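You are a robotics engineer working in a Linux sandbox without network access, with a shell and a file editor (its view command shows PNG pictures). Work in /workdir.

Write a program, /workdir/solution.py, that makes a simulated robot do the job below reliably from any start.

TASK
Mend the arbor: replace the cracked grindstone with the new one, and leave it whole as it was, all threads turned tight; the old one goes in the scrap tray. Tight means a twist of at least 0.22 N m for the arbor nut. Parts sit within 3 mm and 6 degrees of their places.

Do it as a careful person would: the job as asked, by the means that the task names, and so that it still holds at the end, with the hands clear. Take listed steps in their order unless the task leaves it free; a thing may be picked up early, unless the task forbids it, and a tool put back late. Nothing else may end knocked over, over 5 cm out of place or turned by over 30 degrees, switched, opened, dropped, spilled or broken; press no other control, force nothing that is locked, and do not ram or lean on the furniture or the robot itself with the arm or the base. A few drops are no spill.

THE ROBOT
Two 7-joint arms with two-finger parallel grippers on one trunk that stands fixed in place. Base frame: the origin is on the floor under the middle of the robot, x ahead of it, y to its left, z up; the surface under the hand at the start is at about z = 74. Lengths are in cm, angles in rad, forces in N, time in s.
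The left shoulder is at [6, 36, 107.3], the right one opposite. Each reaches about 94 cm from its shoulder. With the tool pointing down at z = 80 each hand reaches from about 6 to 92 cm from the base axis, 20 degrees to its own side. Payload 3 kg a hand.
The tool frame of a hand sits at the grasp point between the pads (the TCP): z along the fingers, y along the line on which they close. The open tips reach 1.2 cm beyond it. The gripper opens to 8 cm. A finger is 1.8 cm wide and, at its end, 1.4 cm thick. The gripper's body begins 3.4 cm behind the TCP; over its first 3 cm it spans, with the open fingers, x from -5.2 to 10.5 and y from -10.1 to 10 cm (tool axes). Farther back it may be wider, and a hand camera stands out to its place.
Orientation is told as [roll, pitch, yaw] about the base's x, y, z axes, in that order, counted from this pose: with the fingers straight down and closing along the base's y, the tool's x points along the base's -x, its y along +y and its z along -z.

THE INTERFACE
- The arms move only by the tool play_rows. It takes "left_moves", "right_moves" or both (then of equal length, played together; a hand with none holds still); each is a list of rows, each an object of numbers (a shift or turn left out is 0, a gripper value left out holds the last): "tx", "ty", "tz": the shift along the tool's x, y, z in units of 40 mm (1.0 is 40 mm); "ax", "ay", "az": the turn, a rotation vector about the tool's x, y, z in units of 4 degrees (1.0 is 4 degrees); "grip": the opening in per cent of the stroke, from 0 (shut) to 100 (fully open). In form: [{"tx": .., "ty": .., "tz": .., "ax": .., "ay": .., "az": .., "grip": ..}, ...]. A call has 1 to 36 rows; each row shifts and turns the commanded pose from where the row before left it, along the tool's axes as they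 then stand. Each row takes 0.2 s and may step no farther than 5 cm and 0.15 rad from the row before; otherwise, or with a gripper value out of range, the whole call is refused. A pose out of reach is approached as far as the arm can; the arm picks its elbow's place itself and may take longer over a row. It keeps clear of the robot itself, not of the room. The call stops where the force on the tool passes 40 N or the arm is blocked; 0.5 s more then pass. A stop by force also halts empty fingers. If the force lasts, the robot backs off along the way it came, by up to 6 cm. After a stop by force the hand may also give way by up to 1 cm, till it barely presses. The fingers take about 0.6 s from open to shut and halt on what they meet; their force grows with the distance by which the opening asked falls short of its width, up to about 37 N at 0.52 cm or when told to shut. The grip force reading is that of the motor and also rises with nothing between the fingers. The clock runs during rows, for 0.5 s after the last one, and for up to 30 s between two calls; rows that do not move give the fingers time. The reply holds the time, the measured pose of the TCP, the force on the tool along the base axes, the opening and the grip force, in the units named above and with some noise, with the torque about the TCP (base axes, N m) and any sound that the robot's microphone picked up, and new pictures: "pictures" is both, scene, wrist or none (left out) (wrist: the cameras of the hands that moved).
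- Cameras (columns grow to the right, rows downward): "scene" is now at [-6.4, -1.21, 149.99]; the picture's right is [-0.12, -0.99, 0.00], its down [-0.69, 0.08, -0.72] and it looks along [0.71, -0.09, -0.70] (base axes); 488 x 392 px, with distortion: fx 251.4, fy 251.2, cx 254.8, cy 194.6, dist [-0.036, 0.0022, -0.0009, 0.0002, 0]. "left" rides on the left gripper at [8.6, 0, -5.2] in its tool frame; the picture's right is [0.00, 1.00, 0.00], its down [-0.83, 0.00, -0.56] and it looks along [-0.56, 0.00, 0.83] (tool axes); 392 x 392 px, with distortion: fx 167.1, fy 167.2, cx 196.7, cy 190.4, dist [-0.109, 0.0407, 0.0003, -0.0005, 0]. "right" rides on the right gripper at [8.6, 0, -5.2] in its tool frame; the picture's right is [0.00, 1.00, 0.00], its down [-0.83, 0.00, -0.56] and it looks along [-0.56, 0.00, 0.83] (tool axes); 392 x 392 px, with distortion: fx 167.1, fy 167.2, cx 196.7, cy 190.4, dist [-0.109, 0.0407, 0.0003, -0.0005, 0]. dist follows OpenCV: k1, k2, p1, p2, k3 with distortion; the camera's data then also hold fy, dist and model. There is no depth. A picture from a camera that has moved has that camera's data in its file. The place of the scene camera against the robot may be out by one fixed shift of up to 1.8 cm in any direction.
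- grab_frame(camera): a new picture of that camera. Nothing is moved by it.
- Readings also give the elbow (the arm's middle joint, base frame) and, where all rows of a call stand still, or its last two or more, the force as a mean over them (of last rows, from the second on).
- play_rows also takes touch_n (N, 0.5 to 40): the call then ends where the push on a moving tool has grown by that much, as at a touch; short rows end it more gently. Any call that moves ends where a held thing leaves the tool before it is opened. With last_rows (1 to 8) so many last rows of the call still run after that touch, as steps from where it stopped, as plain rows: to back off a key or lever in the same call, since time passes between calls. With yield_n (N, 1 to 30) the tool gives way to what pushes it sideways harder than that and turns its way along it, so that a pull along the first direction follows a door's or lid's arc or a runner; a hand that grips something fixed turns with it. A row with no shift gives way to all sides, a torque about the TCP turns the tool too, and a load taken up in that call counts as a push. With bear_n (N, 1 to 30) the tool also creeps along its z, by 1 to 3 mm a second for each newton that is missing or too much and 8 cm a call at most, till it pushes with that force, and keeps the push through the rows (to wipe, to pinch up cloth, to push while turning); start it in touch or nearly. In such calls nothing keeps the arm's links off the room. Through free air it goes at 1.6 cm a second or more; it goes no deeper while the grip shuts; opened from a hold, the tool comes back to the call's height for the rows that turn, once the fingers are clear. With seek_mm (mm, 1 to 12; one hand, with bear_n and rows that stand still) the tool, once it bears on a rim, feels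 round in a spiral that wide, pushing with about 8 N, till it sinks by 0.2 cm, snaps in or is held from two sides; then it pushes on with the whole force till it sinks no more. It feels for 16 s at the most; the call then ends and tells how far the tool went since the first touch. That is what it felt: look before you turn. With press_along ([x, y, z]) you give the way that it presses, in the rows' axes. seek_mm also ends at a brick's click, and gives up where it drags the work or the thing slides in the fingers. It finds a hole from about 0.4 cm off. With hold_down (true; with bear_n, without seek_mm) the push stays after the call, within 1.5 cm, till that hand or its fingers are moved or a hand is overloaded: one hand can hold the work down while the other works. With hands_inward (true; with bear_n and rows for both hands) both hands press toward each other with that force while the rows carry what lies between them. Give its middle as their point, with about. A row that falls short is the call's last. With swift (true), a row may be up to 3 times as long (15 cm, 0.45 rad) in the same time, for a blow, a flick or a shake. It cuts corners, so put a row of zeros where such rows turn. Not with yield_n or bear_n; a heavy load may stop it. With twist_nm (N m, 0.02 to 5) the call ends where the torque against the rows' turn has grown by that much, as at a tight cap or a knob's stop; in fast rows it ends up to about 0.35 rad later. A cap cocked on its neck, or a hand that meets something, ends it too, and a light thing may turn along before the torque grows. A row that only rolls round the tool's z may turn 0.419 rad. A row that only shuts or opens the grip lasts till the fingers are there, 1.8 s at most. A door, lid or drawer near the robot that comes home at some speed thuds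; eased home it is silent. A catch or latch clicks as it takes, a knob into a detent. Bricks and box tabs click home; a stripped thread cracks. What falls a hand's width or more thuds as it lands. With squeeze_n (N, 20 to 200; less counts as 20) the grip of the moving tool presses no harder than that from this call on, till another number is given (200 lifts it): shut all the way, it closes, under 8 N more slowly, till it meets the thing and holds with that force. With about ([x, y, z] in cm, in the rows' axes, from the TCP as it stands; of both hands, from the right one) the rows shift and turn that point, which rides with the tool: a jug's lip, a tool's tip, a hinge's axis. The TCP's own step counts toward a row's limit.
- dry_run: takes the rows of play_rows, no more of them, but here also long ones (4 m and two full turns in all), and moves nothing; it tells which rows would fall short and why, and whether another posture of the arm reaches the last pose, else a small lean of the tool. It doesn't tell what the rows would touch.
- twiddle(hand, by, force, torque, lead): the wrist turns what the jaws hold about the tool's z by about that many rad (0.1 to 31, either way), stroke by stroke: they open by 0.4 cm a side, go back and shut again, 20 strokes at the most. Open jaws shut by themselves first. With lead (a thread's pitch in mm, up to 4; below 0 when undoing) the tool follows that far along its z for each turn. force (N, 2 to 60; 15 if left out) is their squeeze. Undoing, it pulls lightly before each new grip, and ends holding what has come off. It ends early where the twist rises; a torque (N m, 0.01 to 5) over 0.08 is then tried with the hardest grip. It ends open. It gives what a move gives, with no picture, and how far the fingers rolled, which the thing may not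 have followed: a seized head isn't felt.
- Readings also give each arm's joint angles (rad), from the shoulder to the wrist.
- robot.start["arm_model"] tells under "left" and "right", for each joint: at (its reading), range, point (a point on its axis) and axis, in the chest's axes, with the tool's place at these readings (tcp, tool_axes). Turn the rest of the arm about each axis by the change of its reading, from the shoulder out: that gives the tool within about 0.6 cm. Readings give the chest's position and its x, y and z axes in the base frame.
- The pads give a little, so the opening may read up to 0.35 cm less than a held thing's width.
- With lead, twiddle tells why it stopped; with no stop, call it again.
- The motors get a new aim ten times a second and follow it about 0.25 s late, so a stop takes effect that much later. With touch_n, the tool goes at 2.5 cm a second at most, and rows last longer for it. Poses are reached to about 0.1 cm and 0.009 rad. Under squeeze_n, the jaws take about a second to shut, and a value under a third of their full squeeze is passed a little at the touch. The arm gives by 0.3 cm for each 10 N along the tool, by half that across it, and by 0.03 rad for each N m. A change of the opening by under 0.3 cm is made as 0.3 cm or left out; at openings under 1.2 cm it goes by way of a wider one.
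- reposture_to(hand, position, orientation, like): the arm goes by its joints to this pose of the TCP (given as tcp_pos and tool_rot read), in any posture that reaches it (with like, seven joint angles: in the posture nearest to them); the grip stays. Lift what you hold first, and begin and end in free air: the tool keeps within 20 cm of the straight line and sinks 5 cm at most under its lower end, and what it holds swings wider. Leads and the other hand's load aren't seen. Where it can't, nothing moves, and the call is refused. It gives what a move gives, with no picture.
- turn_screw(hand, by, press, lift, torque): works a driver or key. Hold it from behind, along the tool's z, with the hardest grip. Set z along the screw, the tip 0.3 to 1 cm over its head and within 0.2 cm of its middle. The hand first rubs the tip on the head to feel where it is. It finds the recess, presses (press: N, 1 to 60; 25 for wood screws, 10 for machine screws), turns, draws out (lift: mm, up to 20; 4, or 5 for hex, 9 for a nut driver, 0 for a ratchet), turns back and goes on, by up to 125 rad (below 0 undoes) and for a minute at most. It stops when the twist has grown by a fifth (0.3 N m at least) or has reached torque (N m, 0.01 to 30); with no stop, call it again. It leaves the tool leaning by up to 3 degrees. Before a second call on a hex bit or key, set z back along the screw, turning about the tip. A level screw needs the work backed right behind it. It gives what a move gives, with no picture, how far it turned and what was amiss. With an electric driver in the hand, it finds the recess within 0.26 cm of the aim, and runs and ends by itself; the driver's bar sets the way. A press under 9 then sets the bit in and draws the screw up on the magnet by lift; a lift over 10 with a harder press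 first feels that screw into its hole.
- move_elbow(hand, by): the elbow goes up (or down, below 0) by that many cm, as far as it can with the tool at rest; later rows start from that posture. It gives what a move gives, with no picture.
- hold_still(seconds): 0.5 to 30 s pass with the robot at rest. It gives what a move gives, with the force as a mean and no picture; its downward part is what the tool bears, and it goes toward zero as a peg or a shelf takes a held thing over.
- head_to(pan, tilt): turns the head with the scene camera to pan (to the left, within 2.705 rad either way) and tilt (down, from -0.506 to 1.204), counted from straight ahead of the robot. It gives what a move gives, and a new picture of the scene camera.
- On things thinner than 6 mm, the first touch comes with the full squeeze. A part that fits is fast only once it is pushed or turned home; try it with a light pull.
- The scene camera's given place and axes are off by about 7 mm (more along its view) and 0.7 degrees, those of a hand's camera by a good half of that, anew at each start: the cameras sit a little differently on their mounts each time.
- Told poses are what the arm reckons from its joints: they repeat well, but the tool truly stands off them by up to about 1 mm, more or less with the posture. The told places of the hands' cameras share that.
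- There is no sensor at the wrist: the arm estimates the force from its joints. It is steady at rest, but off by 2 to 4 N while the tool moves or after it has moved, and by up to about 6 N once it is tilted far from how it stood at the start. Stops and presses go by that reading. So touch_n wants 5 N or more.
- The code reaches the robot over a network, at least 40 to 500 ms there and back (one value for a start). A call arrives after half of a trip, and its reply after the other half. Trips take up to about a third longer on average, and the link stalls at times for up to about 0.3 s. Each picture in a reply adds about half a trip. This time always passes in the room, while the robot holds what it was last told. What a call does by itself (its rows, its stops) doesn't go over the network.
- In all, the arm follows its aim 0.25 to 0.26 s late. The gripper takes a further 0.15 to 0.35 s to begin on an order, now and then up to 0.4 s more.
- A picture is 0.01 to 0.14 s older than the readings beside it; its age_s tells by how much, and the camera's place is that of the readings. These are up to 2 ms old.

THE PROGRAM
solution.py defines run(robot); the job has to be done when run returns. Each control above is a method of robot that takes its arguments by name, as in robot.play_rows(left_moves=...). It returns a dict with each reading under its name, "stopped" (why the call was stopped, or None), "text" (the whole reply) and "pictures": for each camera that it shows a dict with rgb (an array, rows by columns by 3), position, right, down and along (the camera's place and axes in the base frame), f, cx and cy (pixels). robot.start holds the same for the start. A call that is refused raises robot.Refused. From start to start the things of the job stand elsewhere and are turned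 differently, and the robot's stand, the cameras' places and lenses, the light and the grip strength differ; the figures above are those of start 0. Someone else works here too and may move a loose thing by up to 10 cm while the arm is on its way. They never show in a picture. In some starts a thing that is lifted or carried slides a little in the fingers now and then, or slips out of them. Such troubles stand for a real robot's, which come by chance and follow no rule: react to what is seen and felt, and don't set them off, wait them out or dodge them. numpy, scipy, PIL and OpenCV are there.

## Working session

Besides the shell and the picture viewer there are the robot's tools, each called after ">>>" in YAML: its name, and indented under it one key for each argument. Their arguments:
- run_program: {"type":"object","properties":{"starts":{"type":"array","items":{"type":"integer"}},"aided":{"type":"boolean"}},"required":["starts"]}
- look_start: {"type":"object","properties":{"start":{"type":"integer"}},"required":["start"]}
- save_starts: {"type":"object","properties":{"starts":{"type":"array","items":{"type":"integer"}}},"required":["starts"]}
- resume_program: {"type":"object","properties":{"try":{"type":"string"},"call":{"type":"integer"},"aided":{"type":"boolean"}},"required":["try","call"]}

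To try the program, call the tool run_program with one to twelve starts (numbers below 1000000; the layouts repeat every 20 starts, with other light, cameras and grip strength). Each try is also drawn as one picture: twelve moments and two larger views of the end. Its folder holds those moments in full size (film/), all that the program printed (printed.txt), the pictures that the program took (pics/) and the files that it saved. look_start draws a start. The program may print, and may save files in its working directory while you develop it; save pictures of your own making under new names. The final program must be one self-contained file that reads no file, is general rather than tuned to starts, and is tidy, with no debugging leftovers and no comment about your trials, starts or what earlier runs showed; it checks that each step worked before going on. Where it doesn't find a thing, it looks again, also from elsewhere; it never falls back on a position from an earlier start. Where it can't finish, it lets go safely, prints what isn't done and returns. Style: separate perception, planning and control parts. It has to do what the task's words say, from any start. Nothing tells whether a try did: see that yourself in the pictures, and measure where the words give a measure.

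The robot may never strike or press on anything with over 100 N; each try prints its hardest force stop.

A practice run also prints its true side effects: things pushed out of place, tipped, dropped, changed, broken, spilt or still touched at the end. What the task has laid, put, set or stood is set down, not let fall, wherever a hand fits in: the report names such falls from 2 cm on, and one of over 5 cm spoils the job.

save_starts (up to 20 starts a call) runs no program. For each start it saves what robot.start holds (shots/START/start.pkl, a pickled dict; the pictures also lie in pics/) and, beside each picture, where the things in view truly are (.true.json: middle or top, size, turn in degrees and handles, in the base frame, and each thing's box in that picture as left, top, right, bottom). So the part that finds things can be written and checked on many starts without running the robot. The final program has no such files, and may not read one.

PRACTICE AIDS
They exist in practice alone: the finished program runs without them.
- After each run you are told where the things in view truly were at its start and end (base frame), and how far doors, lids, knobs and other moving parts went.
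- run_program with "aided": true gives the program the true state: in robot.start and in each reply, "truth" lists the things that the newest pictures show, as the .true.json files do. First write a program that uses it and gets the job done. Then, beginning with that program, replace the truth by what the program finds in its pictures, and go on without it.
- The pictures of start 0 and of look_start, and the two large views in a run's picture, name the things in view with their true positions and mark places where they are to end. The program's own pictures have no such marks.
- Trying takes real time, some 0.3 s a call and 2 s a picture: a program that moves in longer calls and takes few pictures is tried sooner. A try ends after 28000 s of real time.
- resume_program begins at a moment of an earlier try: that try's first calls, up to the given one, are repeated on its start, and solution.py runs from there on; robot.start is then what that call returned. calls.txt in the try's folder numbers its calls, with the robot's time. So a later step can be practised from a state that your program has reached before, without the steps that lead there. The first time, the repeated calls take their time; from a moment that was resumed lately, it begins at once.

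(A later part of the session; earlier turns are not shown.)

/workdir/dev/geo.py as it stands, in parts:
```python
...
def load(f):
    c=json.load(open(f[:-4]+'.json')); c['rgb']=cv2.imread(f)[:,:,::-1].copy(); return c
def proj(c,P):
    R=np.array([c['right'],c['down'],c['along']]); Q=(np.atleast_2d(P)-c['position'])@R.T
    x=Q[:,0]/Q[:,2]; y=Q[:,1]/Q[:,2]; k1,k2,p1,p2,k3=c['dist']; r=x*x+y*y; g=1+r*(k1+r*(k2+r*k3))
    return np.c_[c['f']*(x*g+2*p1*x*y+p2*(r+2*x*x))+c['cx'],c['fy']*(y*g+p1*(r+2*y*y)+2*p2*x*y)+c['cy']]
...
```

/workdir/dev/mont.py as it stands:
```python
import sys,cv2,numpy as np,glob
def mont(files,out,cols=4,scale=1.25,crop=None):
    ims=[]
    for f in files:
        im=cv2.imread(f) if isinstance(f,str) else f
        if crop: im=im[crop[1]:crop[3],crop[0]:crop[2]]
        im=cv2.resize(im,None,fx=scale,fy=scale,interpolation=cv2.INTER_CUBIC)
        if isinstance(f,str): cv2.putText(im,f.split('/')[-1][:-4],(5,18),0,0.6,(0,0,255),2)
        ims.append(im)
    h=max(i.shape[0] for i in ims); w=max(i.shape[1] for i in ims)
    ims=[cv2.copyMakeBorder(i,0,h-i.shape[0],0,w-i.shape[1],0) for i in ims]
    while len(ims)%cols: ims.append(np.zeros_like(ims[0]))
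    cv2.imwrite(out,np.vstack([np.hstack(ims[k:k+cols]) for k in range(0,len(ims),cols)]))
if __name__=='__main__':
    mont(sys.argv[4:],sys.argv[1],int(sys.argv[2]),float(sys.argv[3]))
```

```bash
cd /workdir; cat solution.py | tail -80; cat shots/0/pics/000_scene.true.json; cat shots/0/pics/000_scene.json
```

```text
import numpy as np, cv2, pickle, json
from scipy.spatial.transform import Rotation as Rot
R0=np.diag([-1.,1.,-1.])
def rpy2R(r): return Rot.from_euler('xyz',r).as_matrix()@R0
def ori(yaw,tilt=0): return rpy2R([0,-tilt,yaw])
class Arm:
    def __init__(s,robot,side):
        s.r=robot; s.side=side; s.last=robot.start; s.sync()
    def sync(s): s.cp=s.p; s.cR=s.R
    @property
    def p(s): return np.array(s.last[s.side+'_tcp_pos'],float)
    @property
    def R(s): return rpy2R(s.last[s.side+'_tool_rot'])
    def rows(s,p,R=None,step=3.0,astep=0.12,n=None):
        p0=s.cp; Ra=s.cR
        R=Ra if R is None else R
        d=np.array(p,float)-p0; w=Rot.from_matrix(Ra.T@R).as_rotvec()
        if n is None: n=int(max(1,np.ceil(np.linalg.norm(d)/step),np.ceil(np.linalg.norm(w)/astep)))
        out=[]
        for i in range(n):
            Ri=Ra@Rot.from_rotvec(w*i/n).as_matrix()
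            t=Ri.T@d/n/4.0; a=np.degrees(w/n)/4
            out.append(dict(tx=t[0],ty=t[1],tz=t[2],ax=a[0],ay=a[1],az=a[2]))
        s.cp=np.array(p,float); s.cR=R
        return [{k:float(v) for k,v in r.items()} for r in out]
    def play(s,rows,**k):
        s.last=s.r.play_rows(**{s.side+'_moves':rows},**k)
        if s.last['stopped'] or 'bear_n' in k or 'yield_n' in k: s.sync()
        if 'blocked' in s.last['text'] or 'leant' in s.last['text']: s.show('BLOCKED'); raise RuntimeError('blocked')
        return s.last
    def go(s,p,R=None,step=3.0,astep=0.12,grip=None,quiet=False,tail=0,**k):
        rows=s.rows(p,R,step,astep)+[{}]*tail
        if grip is not None: rows[0]['grip']=grip
        while len(rows)>36:
            s.play(rows[:36],**k); rows=rows[36:]
        s.play(rows,**k)
        if not quiet: s.show('go %s'%np.round(p,2))
        return s.last
    def grip(s,g,**k):
        s.play([{'grip':g}],**k); s.show('grip %s'%g); return s.last
    def show(s,tag):
        l=s.last; sd=s.side
        print('%.1f'%l['t'],tag,'->',l[sd+'_tcp_pos'],l[sd+'_tool_rot'],'F',l[sd+'_force'],'M',l[sd+'_moment'],'gap',l[sd+'_finger_gap'],l[sd+'_grasp_force'],'ey',l[sd+'_elbow'][1], extra(l))
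    def snap(s,name=None):
        r=s.r.grab_frame(camera=s.side); return r
def extra(l):
    known=('t:','left_','right_','chest','head pan','right joints','left joints')
    return [x for x in l['text'].split('\n') if not x.startswith(known)] or ''
def truth(l,name):
    for t in l['truth']:
        if t['name']==name: return t
def tr(l,names=('arbor nut','spacer sleeve','steel flange','cracked grindstone','new grindstone')):
    if isinstance(names,str): names=(names,)
    for t in l['truth']:
        if t['name'] in names: print('      ',t['name'],t['centre'],t['yaw'],t['tilt'],t['foot_top_z'])
def run(robot):
    A=Arm(robot,'right'); L=Arm(robot,'left')
    L.go([55,30,110],quiet=True); L.go([55,22,108],ori(-np.pi/2,0.97))
    A.go([55,-12,98],ori(0),quiet=True); L.snap(); pickle.dump(A.last,open('a0.pkl','wb'))
    A.go([55,-12,98],ori(np.pi/2),quiet=True); L.snap(); pickle.dump(A.last,open('a1.pkl','wb'))
    for tw in (0.05,0.1,0.15,0.2,0.25):
        A.go(A.cp,ori(0.3),quiet=True);A.go(A.cp,ori(0.6),quiet=True); A.go(A.cp,ori(-0.3),astep=0.05,twist_nm=tw,quiet=True); print(tw,A.last['stopped'])
    L.go([50,35,110],ori(0),quiet=True)
    # probe the back of the hand against the old stone (r 2.8, z 80.9..83.4) and the nut
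    c=np.array([71.5,-11.0,0])
    for z,y in ((78.0,0),(76.0,0),(78.0,-6)):
        A.go([58,-11+y,92],ori(0),quiet=True,grip=30); A.go([60,-11+y,z+4],quiet=True); A.go([61,-11+y,z],quiet=True)
        A.go([66.5,-11+y,z],step=0.15,touch_n=7); A.go([60,-11+y,z],quiet=True); A.go([60,-11+y,92],quiet=True)
{"time_s": 0.0, "things": [{"name": "new grindstone", "centre": [57.0, -19.3, 75.2], "size": [5.6, 5.6, 2.5], "yaw": 134.0, "tilt": 0, "foot_top_z": [74.0, 76.5], "box": [267, 205, 282, 220]}, {"name": "steel flange", "centre": [71.5, -11.0, 83.8], "size": [3.8, 3.8, 0.9], "yaw": -90.0, "tilt": 0, "foot_top_z": [83.4, 84.3], "box": [245, 171, 255, 178]}, {"name": "spacer sleeve", "centre": [71.5, -11.0, 85.0], "size": [2.2, 2.2, 1.4], "yaw": -90.0, "tilt": 0, "foot_top_z": [84.3, 85.7]}, {"name": "arbor nut", "centre": [71.5, -11.0, 86.4], "size": [3.4, 3.4, 1.5], "yaw": -90.0, "tilt": 0, "foot_top_z": [85.7, 87.2], "box": [246, 165, 254, 173]}, {"name": "cracked grindstone", "centre": [71.5, -11.0, 82.1], "size": [5.6, 5.6, 2.5], "yaw": -90.0, "tilt": 0, "foot_top_z": [80.9, 83.4], "box": [243, 171, 257, 184]}, {"name": "arbor tray", "top": [73.0, 12.2, 74.4], "size": [12.4, 11.4], "yaw": -118.0}, {"name": "polish bar", "centre": [64.0, 28.5, 74.8], "size": [11.0, 3.6, 1.7], "yaw": 3.0, "tilt": 0, "foot_top_z": [74.0, 75.7], "box": [148, 199, 160, 222]}, {"name": "scrap tray", "centre": [73.0, 12.2, 75.5], "size": [13.0, 12.0, 3.0], "yaw": -118.0, "tilt": 0, "foot_top_z": [74.0, 77.0], "box": [175, 177, 215, 205]}, {"name": "dressing stick", "centre": [79.5, 28.5, 74.8], "size": [10.0, 2.5, 1.7], "yaw": -4.0, "tilt": 0, "foot_top_z": [74.0, 75.7], "box": [154, 176, 166, 194]}, {"name": "brown mailer right inner wall", "centre": [64.8, 40.6, 74.1], "handles": [[64.8, 37.8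, 74.1]], "moves": "turns", "axis": [-1.0, 0.0, 0.0], "pivot": [64.8, 44.2, 74.1], "now": 0.0, "shut_open": [90.0, 0.0], "box": [112, 202, 137, 225]}, {"name": "brown mailer right wall top", "centre": [64.8, 44.5, 74.1], "moves": "turns", "axis": [-1.0, 0.0, 0.0], "pivot": [64.8, 44.9, 74.1], "now": 0.0, "shut_open": [90.0, 0.0], "box": [110, 203, 119, 225]}]}{"position": [-6.4, -1.21, 149.99], "right": [-0.1198, -0.9928, 0.0], "down": [-0.6922, 0.0836, -0.7168], "along": [0.7117, -0.0859, -0.6973], "f": 251.4, "cx": 254.8, "cy": 194.6, "fy": 251.2, "dist": [-0.036, 0.0022, -0.0009, 0.0002, 0], "model": "radial", "age_s": 0.022}
```

```bash
cd /workdir; cat dev/e6.py | tail -70; echo ------; cat dev/e8.py | tail -60; ls runs/002_start0/pics runs/006_start0/pics | head -120
```

```text
def run(robot):
    A=Arm(robot,'right')
    c=np.array([71.5,-11.1,0]); D=ori(0); name='new grindstone'
    A.go(c+[0,0,92],D,quiet=True)
    z=92
    for k in range(6):
        z+=0.05; A.go(c+[0,0,z],ori(0.9*(-1)**k),astep=0.14,quiet=True); print(round(z,2),A.p)
    for k in range(4):
        A.play([{'tz':0.002}]*10); print('tz .08',A.p)
    A.sync()
    A.go(c+[0,0,90.2],D,quiet=True); t=truth(A.snap(),name); print(A.p,t['centre'])
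    for d in ((0.1,0),(0.2,0),(-0.2,0),(0,0.2),(0,-0.2),(0.3,0),(-0.3,0)):
        e=c+[d[0],d[1],0]
        A.go(e+[0,0,90.2],D,quiet=True); p0=A.p
        A.go(e+[0,0,87.8],step=0.15,touch_n=10,quiet=True); t=truth(A.snap(),name)
        print(d,p0,A.p,A.last['right_force'],bool(A.last['stopped']),t['centre'],t['tilt'])
    for d in ((0.35,0),(0,-0.35)):
        e=c+[d[0],d[1],0]
        A.go(A.p*[1,1,0]+[0,0,90.2],D,quiet=True); A.go(e+[0,0,90.2],D,quiet=True); A.go(e+[0,0,89.7],D,quiet=True)
        A.play([{}]*3,bear_n=8,seek_mm=5); A.show('seek'); tr(A.snap(),name)
------
def run(robot):
    A=Arm(robot,'right'); name='arbor nut'; L=Arm(robot,'left')
    L.go([45,35,112],quiet=True)
    c=np.array([71.52,-11.0,0]); D=ori(0)
    def s(tag): 
        l=A.last; t=truth(A.snap(),name); print(tag,A.p,l['right_tool_rot'][2],l['right_force'],'Mz',l['right_moment'][2],'|',t['centre'][2],t['yaw'],t['tilt'],(l['stopped'] or '')[11:50],[x for x in extra(l) if 'stopped' not in x] or '')
    A.go(c+[0,0,92],ori(-1.0),grip=60,quiet=True)
    z=86.9
    for k in range(19):
        A.go(c+[0,0,z],quiet=True); A.go(c+[0,0,z],ori(-1.0),astep=0.3,quiet=True)
        A.play([{'grip':0}],squeeze_n=60)
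        A.go(c+[0,0,z],ori(1.2),astep=0.12,quiet=True,twist_nm=0.35)
        if k>=14 or A.last['stopped']:
            s('ccw%d'%k); z0=A.p[2]
            for j in range(3):
                A.go(A.cp+[0,0,0.17],step=0.1,tail=2,quiet=True)
                if k>=15 or j==2: s('pull')
            if A.p[2]-z0>0.3: s('off'); break
            A.go(A.cp-[0,0,0.51],step=0.2,quiet=True)
        z+=0.15*2.2/6.283
        A.play([{'grip':56}])
    A.go(c+[0,0,A.p[2]+0.5],ori(1.1),quiet=True); s('up')
    A.go(c+[0,0,86.8],step=0.15,touch_n=6,quiet=True); s('down')
    A.play([{'az':1.5}]*21,bear_n=5,twist_nm=0.3); s('cw')
    z=A.p[2]
    for k in range(22):
        z-=0.15*2.2/6.283
        A.play([{'grip':56}]); A.go(c+[0,0,z],quiet=True); A.go(c+[0,0,z],ori(1.1),astep=0.3,quiet=True); A.play([{'grip':0}])
        A.go(c+[0,0,z],ori(-1.1),astep=0.12,twist_nm=0.3,quiet=True); 
        if A.last['stopped'] or k%7==0: s('cw%d'%k)
        if A.last['stopped']: break
    for k in range(14):
        A.play([{'az':0.5}]+[{}]*2); s('more')
runs/002_start0/pics:
000_left.json
000_left.png
000_right.json
000_right.png
000_scene.json
000_scene.png
003_right.json
003_right.png
006_right.json
006_right.png
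008_right.json
008_right.png
010_right.json
010_right.png
012_right.json
012_right.png
014_right.json
014_right.png
017_right.json
017_right.png
019_right.json
019_right.png
021_right.json
021_right.png
023_right.json
023_right.png
026_right.json
026_right.png
028_right.json
028_right.png
030_right.json
030_right.png
032_scene.json
032_scene.png

runs/006_start0/pics:
096_right.json
096_right.png
099_right.json
099_right.png
101_right.json
101_right.png
104_right.json
104_right.png
106_right.json
106_right.png
109_right.json
109_right.png
113_right.json
113_right.png
115_right.json
115_right.png
117_right.json
117_right.png
119_right.json
119_right.png
122_right.json
122_right.png
124_right.json
124_right.png
127_right.json
127_right.png
130_right.json
130_right.png
132_right.json
132_right.png
134_right.json
134_right.png
137_right.json
137_right.png
140_right.json
140_right.png
142_right.json
142_right.png
145_right.json
145_right.png
148_right.json
148_right.png
150_right.json
150_right.png
152_right.json
152_right.png
154_right.json
154_right.png
161_right.json
161_right.png
164_right.json
164_right.png
166_right.json
166_right.png
168_right.json
168_right.png
```

```bash
cd /workdir; python3 dev/mont.py view/m.png 3 1.3 shots/0/pics/000_scene.png shots/4/pics/000_scene.png shots/13/pics/000_scene.png shots/0/pics/000_right.png shots/4/pics/000_right.png shots/13/pics/000_right.png
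```

```text
(no output)
```

View /workdir/view/m.png

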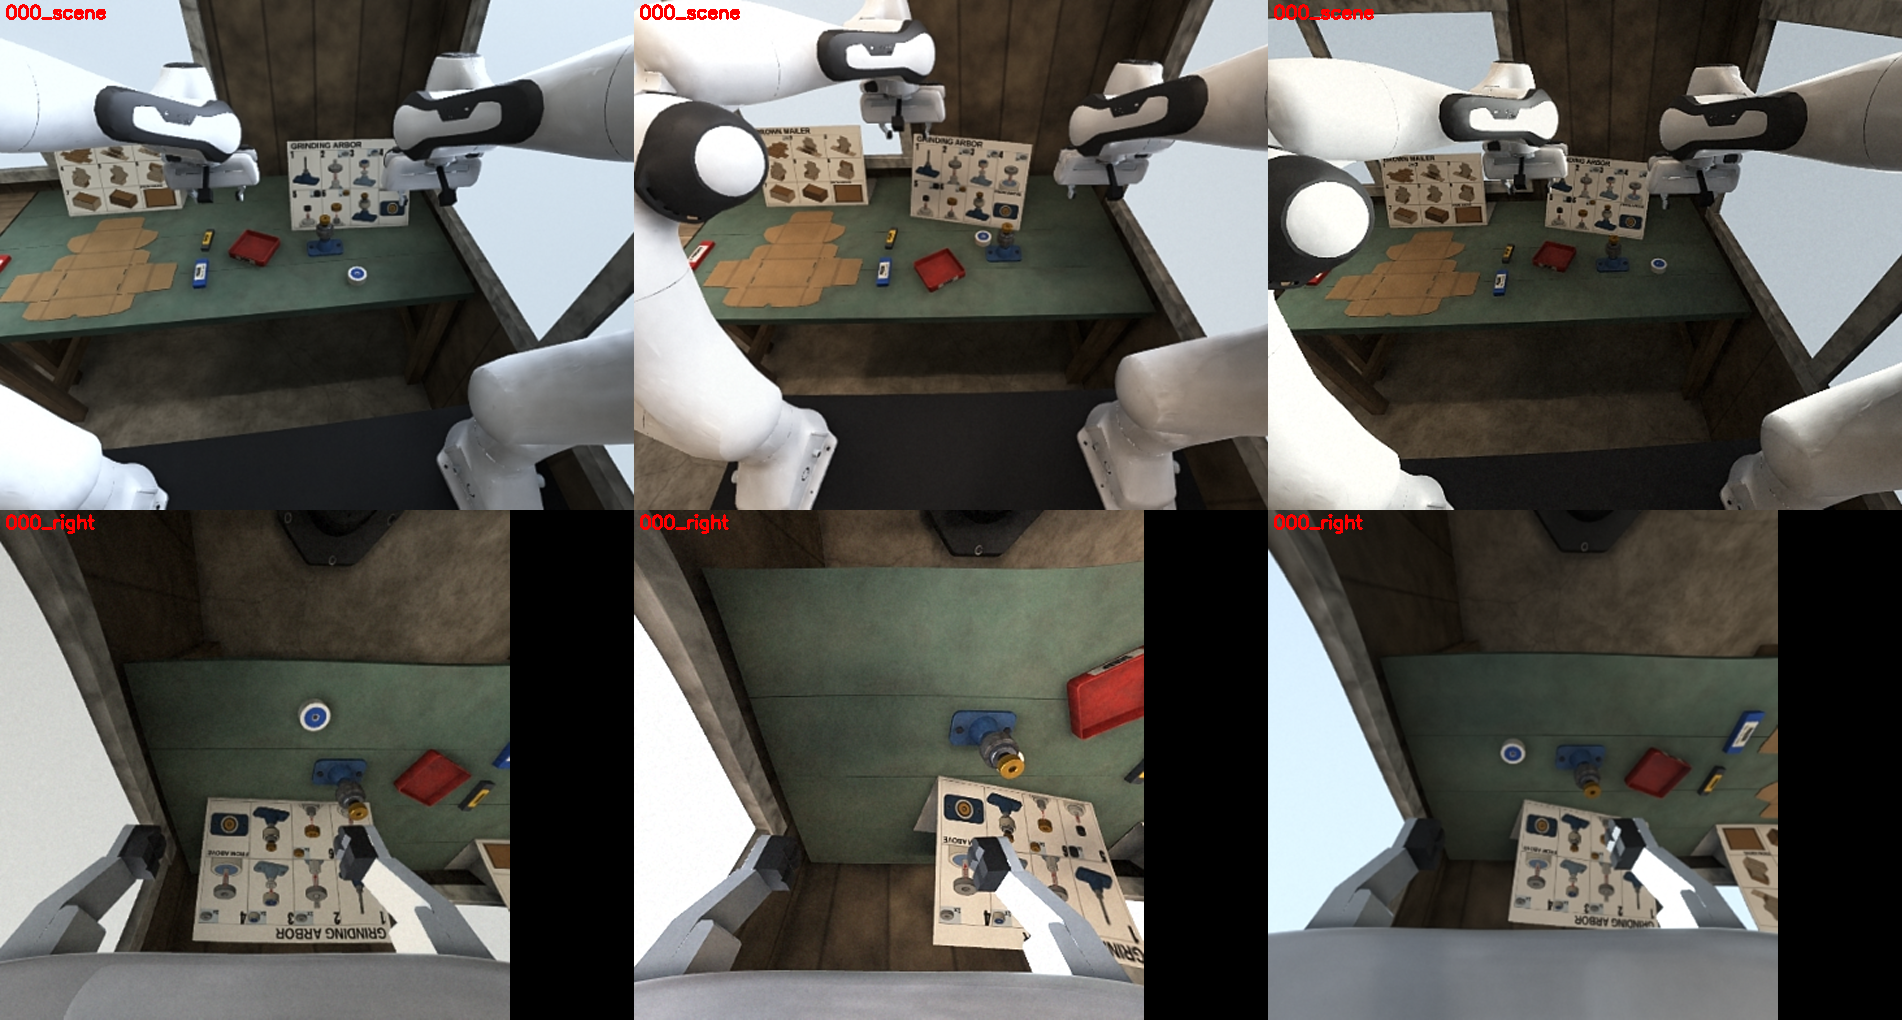

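```bash
cd /workdir; python3 dev/mont.py view/m.png 5 1.0 runs/002_start0/pics/0{03,06,08,10,12,14,17,19,21,23}_right.png runs/006_start0/pics/{096,099,101,106,109,115,122,130,140,161}_right.png
python3 - <<'E'
import json,glob,pickle,numpy as np
for s in range(20):
    d={}
    for c in ('scene','right','left'):
        for t in json.load(open(f'shots/{s}/pics/000_{c}.true.json'))['things']:
            d.setdefault(t['name'],t)
    st=pickle.load(open(f'shots/{s}/start.pkl','rb'))
    g=lambda n:(d[n].get('centre',[0,0])[:2] if n in d else None)
    print(s,'arb',g('arbor nut') or g('cracked grindstone'),'new',g('new grindstone'),'tray',g('scrap tray'),d['scrap tray']['yaw'],'leaf',g('leaflet'),d.get('leaflet',{}).get('yaw'),'R',st['right_tcp_pos'],st['right_tool_rot'],'L',st['left_tcp_pos'])
E
```

```text
0 arb [71.5, -11.0] new [57.0, -19.3] tray [73.0, 12.2] -118.0 leaf None None R [49.0, -30.66, 108.67] [0.001, 0.002, -0.004] L [59.37, 15.55, 105.63]
1 arb [66.5, -11.0] new [52.0, -25.6] tray [62.3, 5.1] -86.0 leaf None None R [49.25, -38.88, 106.77] [0.0, 0.0, 0.002] L [52.65, 16.71, 108.13]
2 arb [71.5, -16.0] new [60.7, -36.8] tray [60.0, -3.7] -68.0 leaf None None R [49.81, -36.6, 110.25] [0.0, 0.0, 0.002] L [64.71, 12.52, 106.02]
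3 arb [66.5, -11.0] new [57.3, -22.2] tray [61.0, 8.9] -63.0 leaf None None R [54.17, -33.96, 104.89] [0.0, 0.0, 0.0] L [54.7, 19.89, 114.94]
4 arb [61.5, -16.0] new [68.0, -9.3] tray [54.1, 5.7] -60.0 leaf [86.8, -4.5] -102.0 R [52.23, -33.63, 106.29] [0.0, 0.0, -0.002] L [68.09, 12.05, 114.15]
5 arb [46.5, -11.0] new [40.1, -40.2] tray [42.3, 7.6] -108.0 leaf [69.1, -22.0] -100.0 R [52.6, -41.83, 109.75] [0.0, 0.002, 0.0] L [56.08, 0.27, 109.39]
6 arb [66.5, -11.0] new [55.2, -17.1] tray [64.8, 9.0] -108.0 leaf None None R [55.47, -38.67, 105.42] [0.002, -0.004, 0.003] L [52.06, 13.46, 113.84]
7 arb [66.5, -16.0] new [63.2, -39.1] tray [55.8, -5.5] -100.0 leaf None None R [46.7, -36.72, 115.32] [0.0, 0.0, 0.002] L [48.51, 0.76, 111.92]
8 arb [76.5, -11.0] new [60.2, -17.8] tray [61.6, -4.3] -98.0 leaf None None R [56.99, -30.52, 109.25] [0.0, -0.002, 0.0] L [60.67, 21.38, 112.58]
9 arb [46.5, -11.0] new [40.2, -9.0] tray [37.0, 6.9] -99.0 leaf [73.6, -5.3] -107.0 R [50.09, -34.31, 107.03] [0.0, 0.0, 0.0] L [51.83, 14.92, 113.72]
10 arb [66.5, -11.0] new [70.7, -23.4] tray [59.5, 11.1] -107.0 leaf [92.9, -7.3] -104.0 R [53.42, -35.38, 109.4] [0.0, 0.0, 0.0] L [67.12, 11.7, 109.92]
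11 arb [46.5, -11.0] new [44.1, -32.2] tray [41.7, 10.4] -60.0 leaf [64.5, -8.2] -93.0 R [42.04, -31.03, 110.69] [0.0, 0.0, 0.0] L [33.39, 3.04, 114.35]
12 arb [71.5, -11.0] new [81.4, -30.2] tray [61.6, 6.2] -72.0 leaf None None R [49.48, -29.98, 111.29] [0.0, 0.0, 0.0] L [48.93, 17.08, 114.24]
13 arb [76.5, -11.0] new [74.1, -27.6] tray [81.2, 10.5] -112.0 leaf None None R [54.74, -24.96, 113.8] [0.0, 0.0, 0.0] L [65.52, 12.97, 112.67]
14 arb [56.5, -16.0] new [47.3, -13.4] tray [47.3, 1.4] -76.0 leaf [83.7, -4.9] -103.0 R [48.81, -35.16, 114.21] [0.0, 0.0, 0.002] L [55.25, 14.98, 111.63]
15 arb [71.5, -21.0] new [78.0, -26.4] tray [69.9, 1.9] -80.0 leaf None None R [54.52, -34.69, 104.8] [0.0, 0.0, 0.002] L [54.74, 9.33, 114.09]
16 arb [66.5, -11.0] new [60.2, -22.6] tray [67.2, 7.0] -98.0 leaf None None R [57.78, -36.18, 111.05] [0.0, 0.0, 0.002] L [58.86, 16.8, 112.19]
17 arb [46.5, -11.0] new [31.8, -10.1] tray [37.5, 11.1] -120.0 leaf [71.3, -2.4] -72.0 R [51.12, -28.1, 113.83] [0.0, 0.0, 0.0] L [51.83, 9.29, 114.63]
18 arb [56.5, -16.0] new [57.7, -43.9] tray [53.8, 5.5] -63.0 leaf [78.3, -3.1] -76.0 R [40.57, -36.41, 114.47] [0.0, 0.0, 0.0] L [48.58, 0.37, 107.02]
19 arb [66.5, -11.0] new [62.5, -23.4] tray [60.8, 3.8] -58.0 leaf [90.4, -3.6] -92.0 R [46.88, -29.89, 114.12] [0.0, 0.0, 0.002] L [63.99, 18.74, 109.63]
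```

View /workdir/view/m.png

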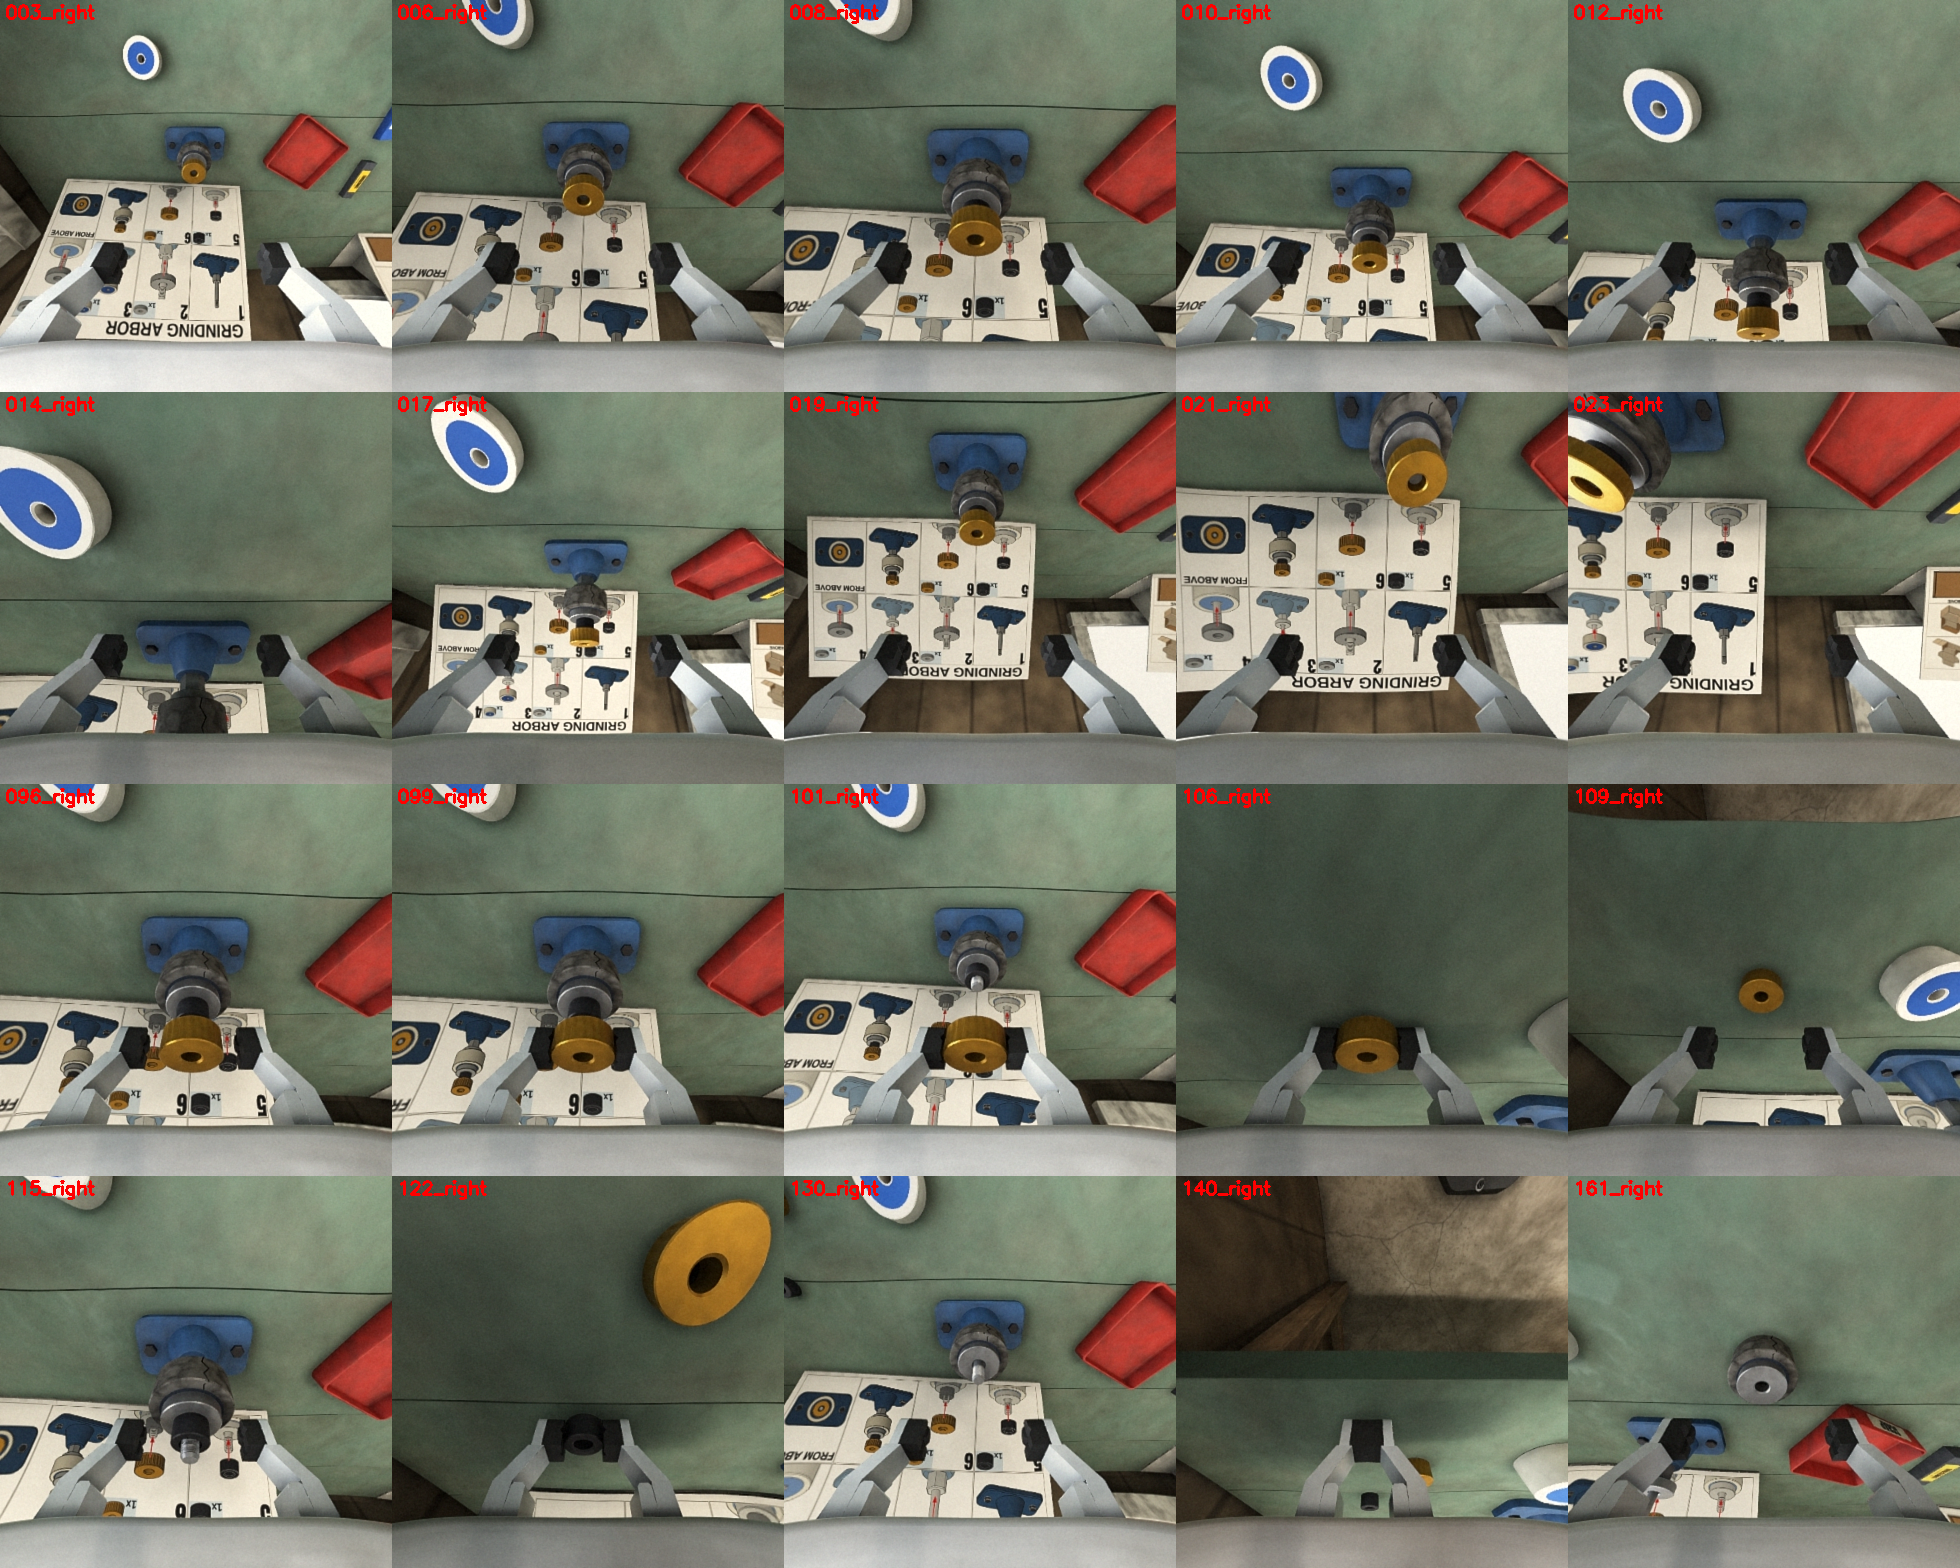

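```bash
cd /workdir; cat > dev/chroma.py <<'E'
import sys; sys.path.insert(0,'dev')
from geo import *
import glob
def lc(rgb):
    f=cv2.GaussianBlur(rgb.astype(np.float32),(0,0),1.0)+4
    L=np.log(f); return L[...,1]-L[...,0],L[...,1]-L[...,2],L.mean(2)
for s in range(20):
    c=load(f'shots/{s}/pics/000_right.png'); T={t['name']:t for k in ('scene','right') for t in json.load(open(f'shots/{s}/pics/000_{k}.true.json'))['things']}
    a=np.array((T.get('arbor nut') or T['cracked grindstone'])['centre'])
    X,Y=np.meshgrid(np.arange(-19,5,.5),np.arange(-38,-6,.5)); P=np.c_[X.ravel()+a[0],Y.ravel()+a[1],74+0*X.ravel()]
    m=proj(c,P); ok=(m>0).all(1)&(m[:,0]<391)&(m[:,1]<235); m=m[ok].astype(int)
    u,v,l=lc(c['rgb']); q=lambda z:np.round(np.percentile(z[m[:,1],m[:,0]],[5,50,95]),2)
    def at(p):
        k=proj(c,p)[0].astype(int); k=np.clip(k,0,391); return np.round([u[k[1],k[0]],v[k[1],k[0]],l[k[1],k[0]]],2)
    print(s,q(u),q(v),q(l),'body',np.round([u[380,196],v[380,196],l[380,196]],2),'plate',at(a*[1,1,0]+[-2.6,-3.6,75]),'nut',at(a*[1,1,0]+[-1.1,0,87.2]),'tray',at(np.array(T['scrap tray']['centre'])))
E
python3 dev/chroma.py
python3 - <<'E'
import sys; sys.path.insert(0,'/workdir/dev')
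import cv2,numpy as np
from mont import mont
ims=[]
for f in ['runs/006_start0/pics/%s_right.png'%k for k in ('106','109','122','140','161')]+['shots/%d/pics/000_right.png'%k for k in (1,5,9,12,17)]:
    rgb=cv2.imread('/workdir/'+f)[:,:,::-1]
    L=np.log(cv2.GaussianBlur(rgb.astype(np.float32),(0,0),1.0)+4)
    u=L[...,1]-L[...,0]; v=L[...,1]-L[...,2]
    ims.append(rgb[:,:,::-1].copy()); 
    g=np.minimum(u,v); ims.append(cv2.applyColorMap(np.clip((g+0.1)/0.35*255,0,255).astype(np.uint8),cv2.COLORMAP_JET))
mont(ims[0:10:2]+ims[1:10:2]+ims[10::2]+ims[11::2],'/workdir/view/m.png',5,1.0)
E
```

```text
0 [0.07 0.12 0.15] [0.16 0.2  0.24] [3.67 4.08 4.33] body [-0.01 -0.    4.89] plate [ 0.32 -0.27  4.09] nut [-0.32  0.93  4.28] tray [-1.02  0.16  3.98]
1 [0.07 0.11 0.14] [0.11 0.15 0.17] [3.75 4.23 4.42] body [ 0.   -0.05  4.6 ] plate [ 0.28 -0.31  4.23] nut [-0.31  0.82  4.56] tray [-0.98  0.1   4.  ]
2 [0.06 0.1  0.14] [0.12 0.17 0.19] [3.7  4.08 4.41] body [-0.01 -0.03  4.96] plate [ 0.3  -0.31  4.1 ] nut [-0.35  0.88  4.3 ] tray [-1.08  0.15  4.2 ]
3 [0.05 0.11 0.14] [0.06 0.09 0.11] [3.4  3.81 4.01] body [-0.02 -0.06  4.63] plate [ 0.29 -0.4   3.75] nut [-0.32  0.79  4.12] tray [-1.03  0.07  3.72]
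4 [0.04 0.09 0.12] [0.15 0.17 0.19] [4.05 4.32 4.68] body [-0.01 -0.02  5.13] plate [ 0.32 -0.28  4.37] nut [-0.38  1.05  4.22] tray [-1.09  0.19  4.46]
5 [0.05 0.1  0.13] [0.07 0.12 0.13] [3.76 4.13 4.23] body [-0.   -0.07  5.08] plate [ 0.24 -0.33  4.12] nut [-0.29  0.99  3.41] tray [0.07 0.12 3.85]
6 [0.11 0.15 0.18] [0.07 0.09 0.11] [3.56 4.07 4.2 ] body [ 0.06 -0.11  4.67] plate [ 0.33 -0.35  4.02] nut [-0.27  0.7   4.42] tray [-0.96  0.04  3.72]
7 [0.04 0.09 0.13] [0.12 0.16 0.19] [3.69 4.05 4.21] body [-0.02 -0.04  4.88] plate [ 0.25 -0.29  3.98] nut [-0.41  0.98  3.97] tray [-1.04  0.13  3.89]
8 [-0.01  0.03  0.06] [0.2  0.24 0.28] [3.98 4.38 4.6 ] body [-0.04  0.01  5.04] plate [ 0.18 -0.18  4.42] nut [-0.41  0.94  4.49] tray [-1.16  0.24  4.35]
9 [0.11 0.15 0.18] [0.12 0.14 0.16] [3.83 4.2  4.37] body [ 0.03 -0.03  5.11] plate [ 0.3  -0.31  4.25] nut [-0.31  0.93  4.43] tray [0.07 0.17 4.15]
10 [0.12 0.17 0.21] [0.07 0.09 0.1 ] [3.46 3.89 4.06] body [ 0.04 -0.06  4.52] plate [ 0.34 -0.38  3.87] nut [-0.3   0.88  3.9 ] tray [-0.92  0.04  3.86]
11 [0.02 0.07 0.11] [0.08 0.13 0.16] [3.61 3.92 4.07] body [-0.03 -0.05  4.88] plate [ 0.24 -0.3   3.91] nut [-0.4   1.03  4.29] tray [-1.11  0.15  4.13]
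12 [0.1  0.14 0.18] [0.11 0.15 0.18] [3.36 3.97 4.3 ] body [ 0.02 -0.03  4.6 ] plate [ 0.38 -0.31  4.05] nut [-0.32  0.92  4.1 ] tray [-1.16  0.2   4.  ]
13 [0.07 0.13 0.17] [0.1  0.14 0.17] [3.75 4.   4.2 ] body [ 0.03 -0.04  4.82] plate [ 0.26 -0.29  3.93] nut [-0.34  0.89  3.93] tray [-0.88  0.07  3.86]
14 [0.12 0.16 0.19] [0.1  0.12 0.13] [3.77 4.12 4.26] body [ 0.03 -0.07  4.88] plate [ 0.31 -0.32  4.06] nut [-0.29  0.81  4.19] tray [-0.98  0.11  3.99]
15 [-0.02  0.02  0.06] [0.19 0.21 0.25] [3.88 4.1  4.27] body [-0.08  0.02  4.86] plate [ 0.19 -0.23  4.12] nut [-0.4   0.9   4.22] tray [-1.11  0.19  4.05]
16 [0.   0.06 0.1 ] [0.12 0.16 0.19] [3.5  3.9  4.08] body [-0.03 -0.06  4.58] plate [ 0.19 -0.28  3.85] nut [-0.37  0.84  4.1 ] tray [-1.08  0.15  3.66]
17 [0.15 0.19 0.22] [0.09 0.1  0.12] [3.75 4.17 4.37] body [ 0.08 -0.06  5.01] plate [ 0.36 -0.36  4.35] nut [-0.27  0.95  4.43] tray [-0.98  0.07  4.18]
18 [0.08 0.13 0.17] [0.11 0.16 0.18] [3.43 3.82 3.98] body [ 0.01 -0.01  4.57] plate [ 0.3  -0.28  3.77] nut [-0.32  0.88  4.04] tray [-1.01  0.13  3.86]
19 [0.06 0.12 0.16] [0.1  0.15 0.18] [3.61 3.95 4.21] body [ 0.   -0.03  4.71] plate [ 0.28 -0.26  3.99] nut [-0.34  0.86  4.01] tray [-1.01  0.14  3.99]
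```

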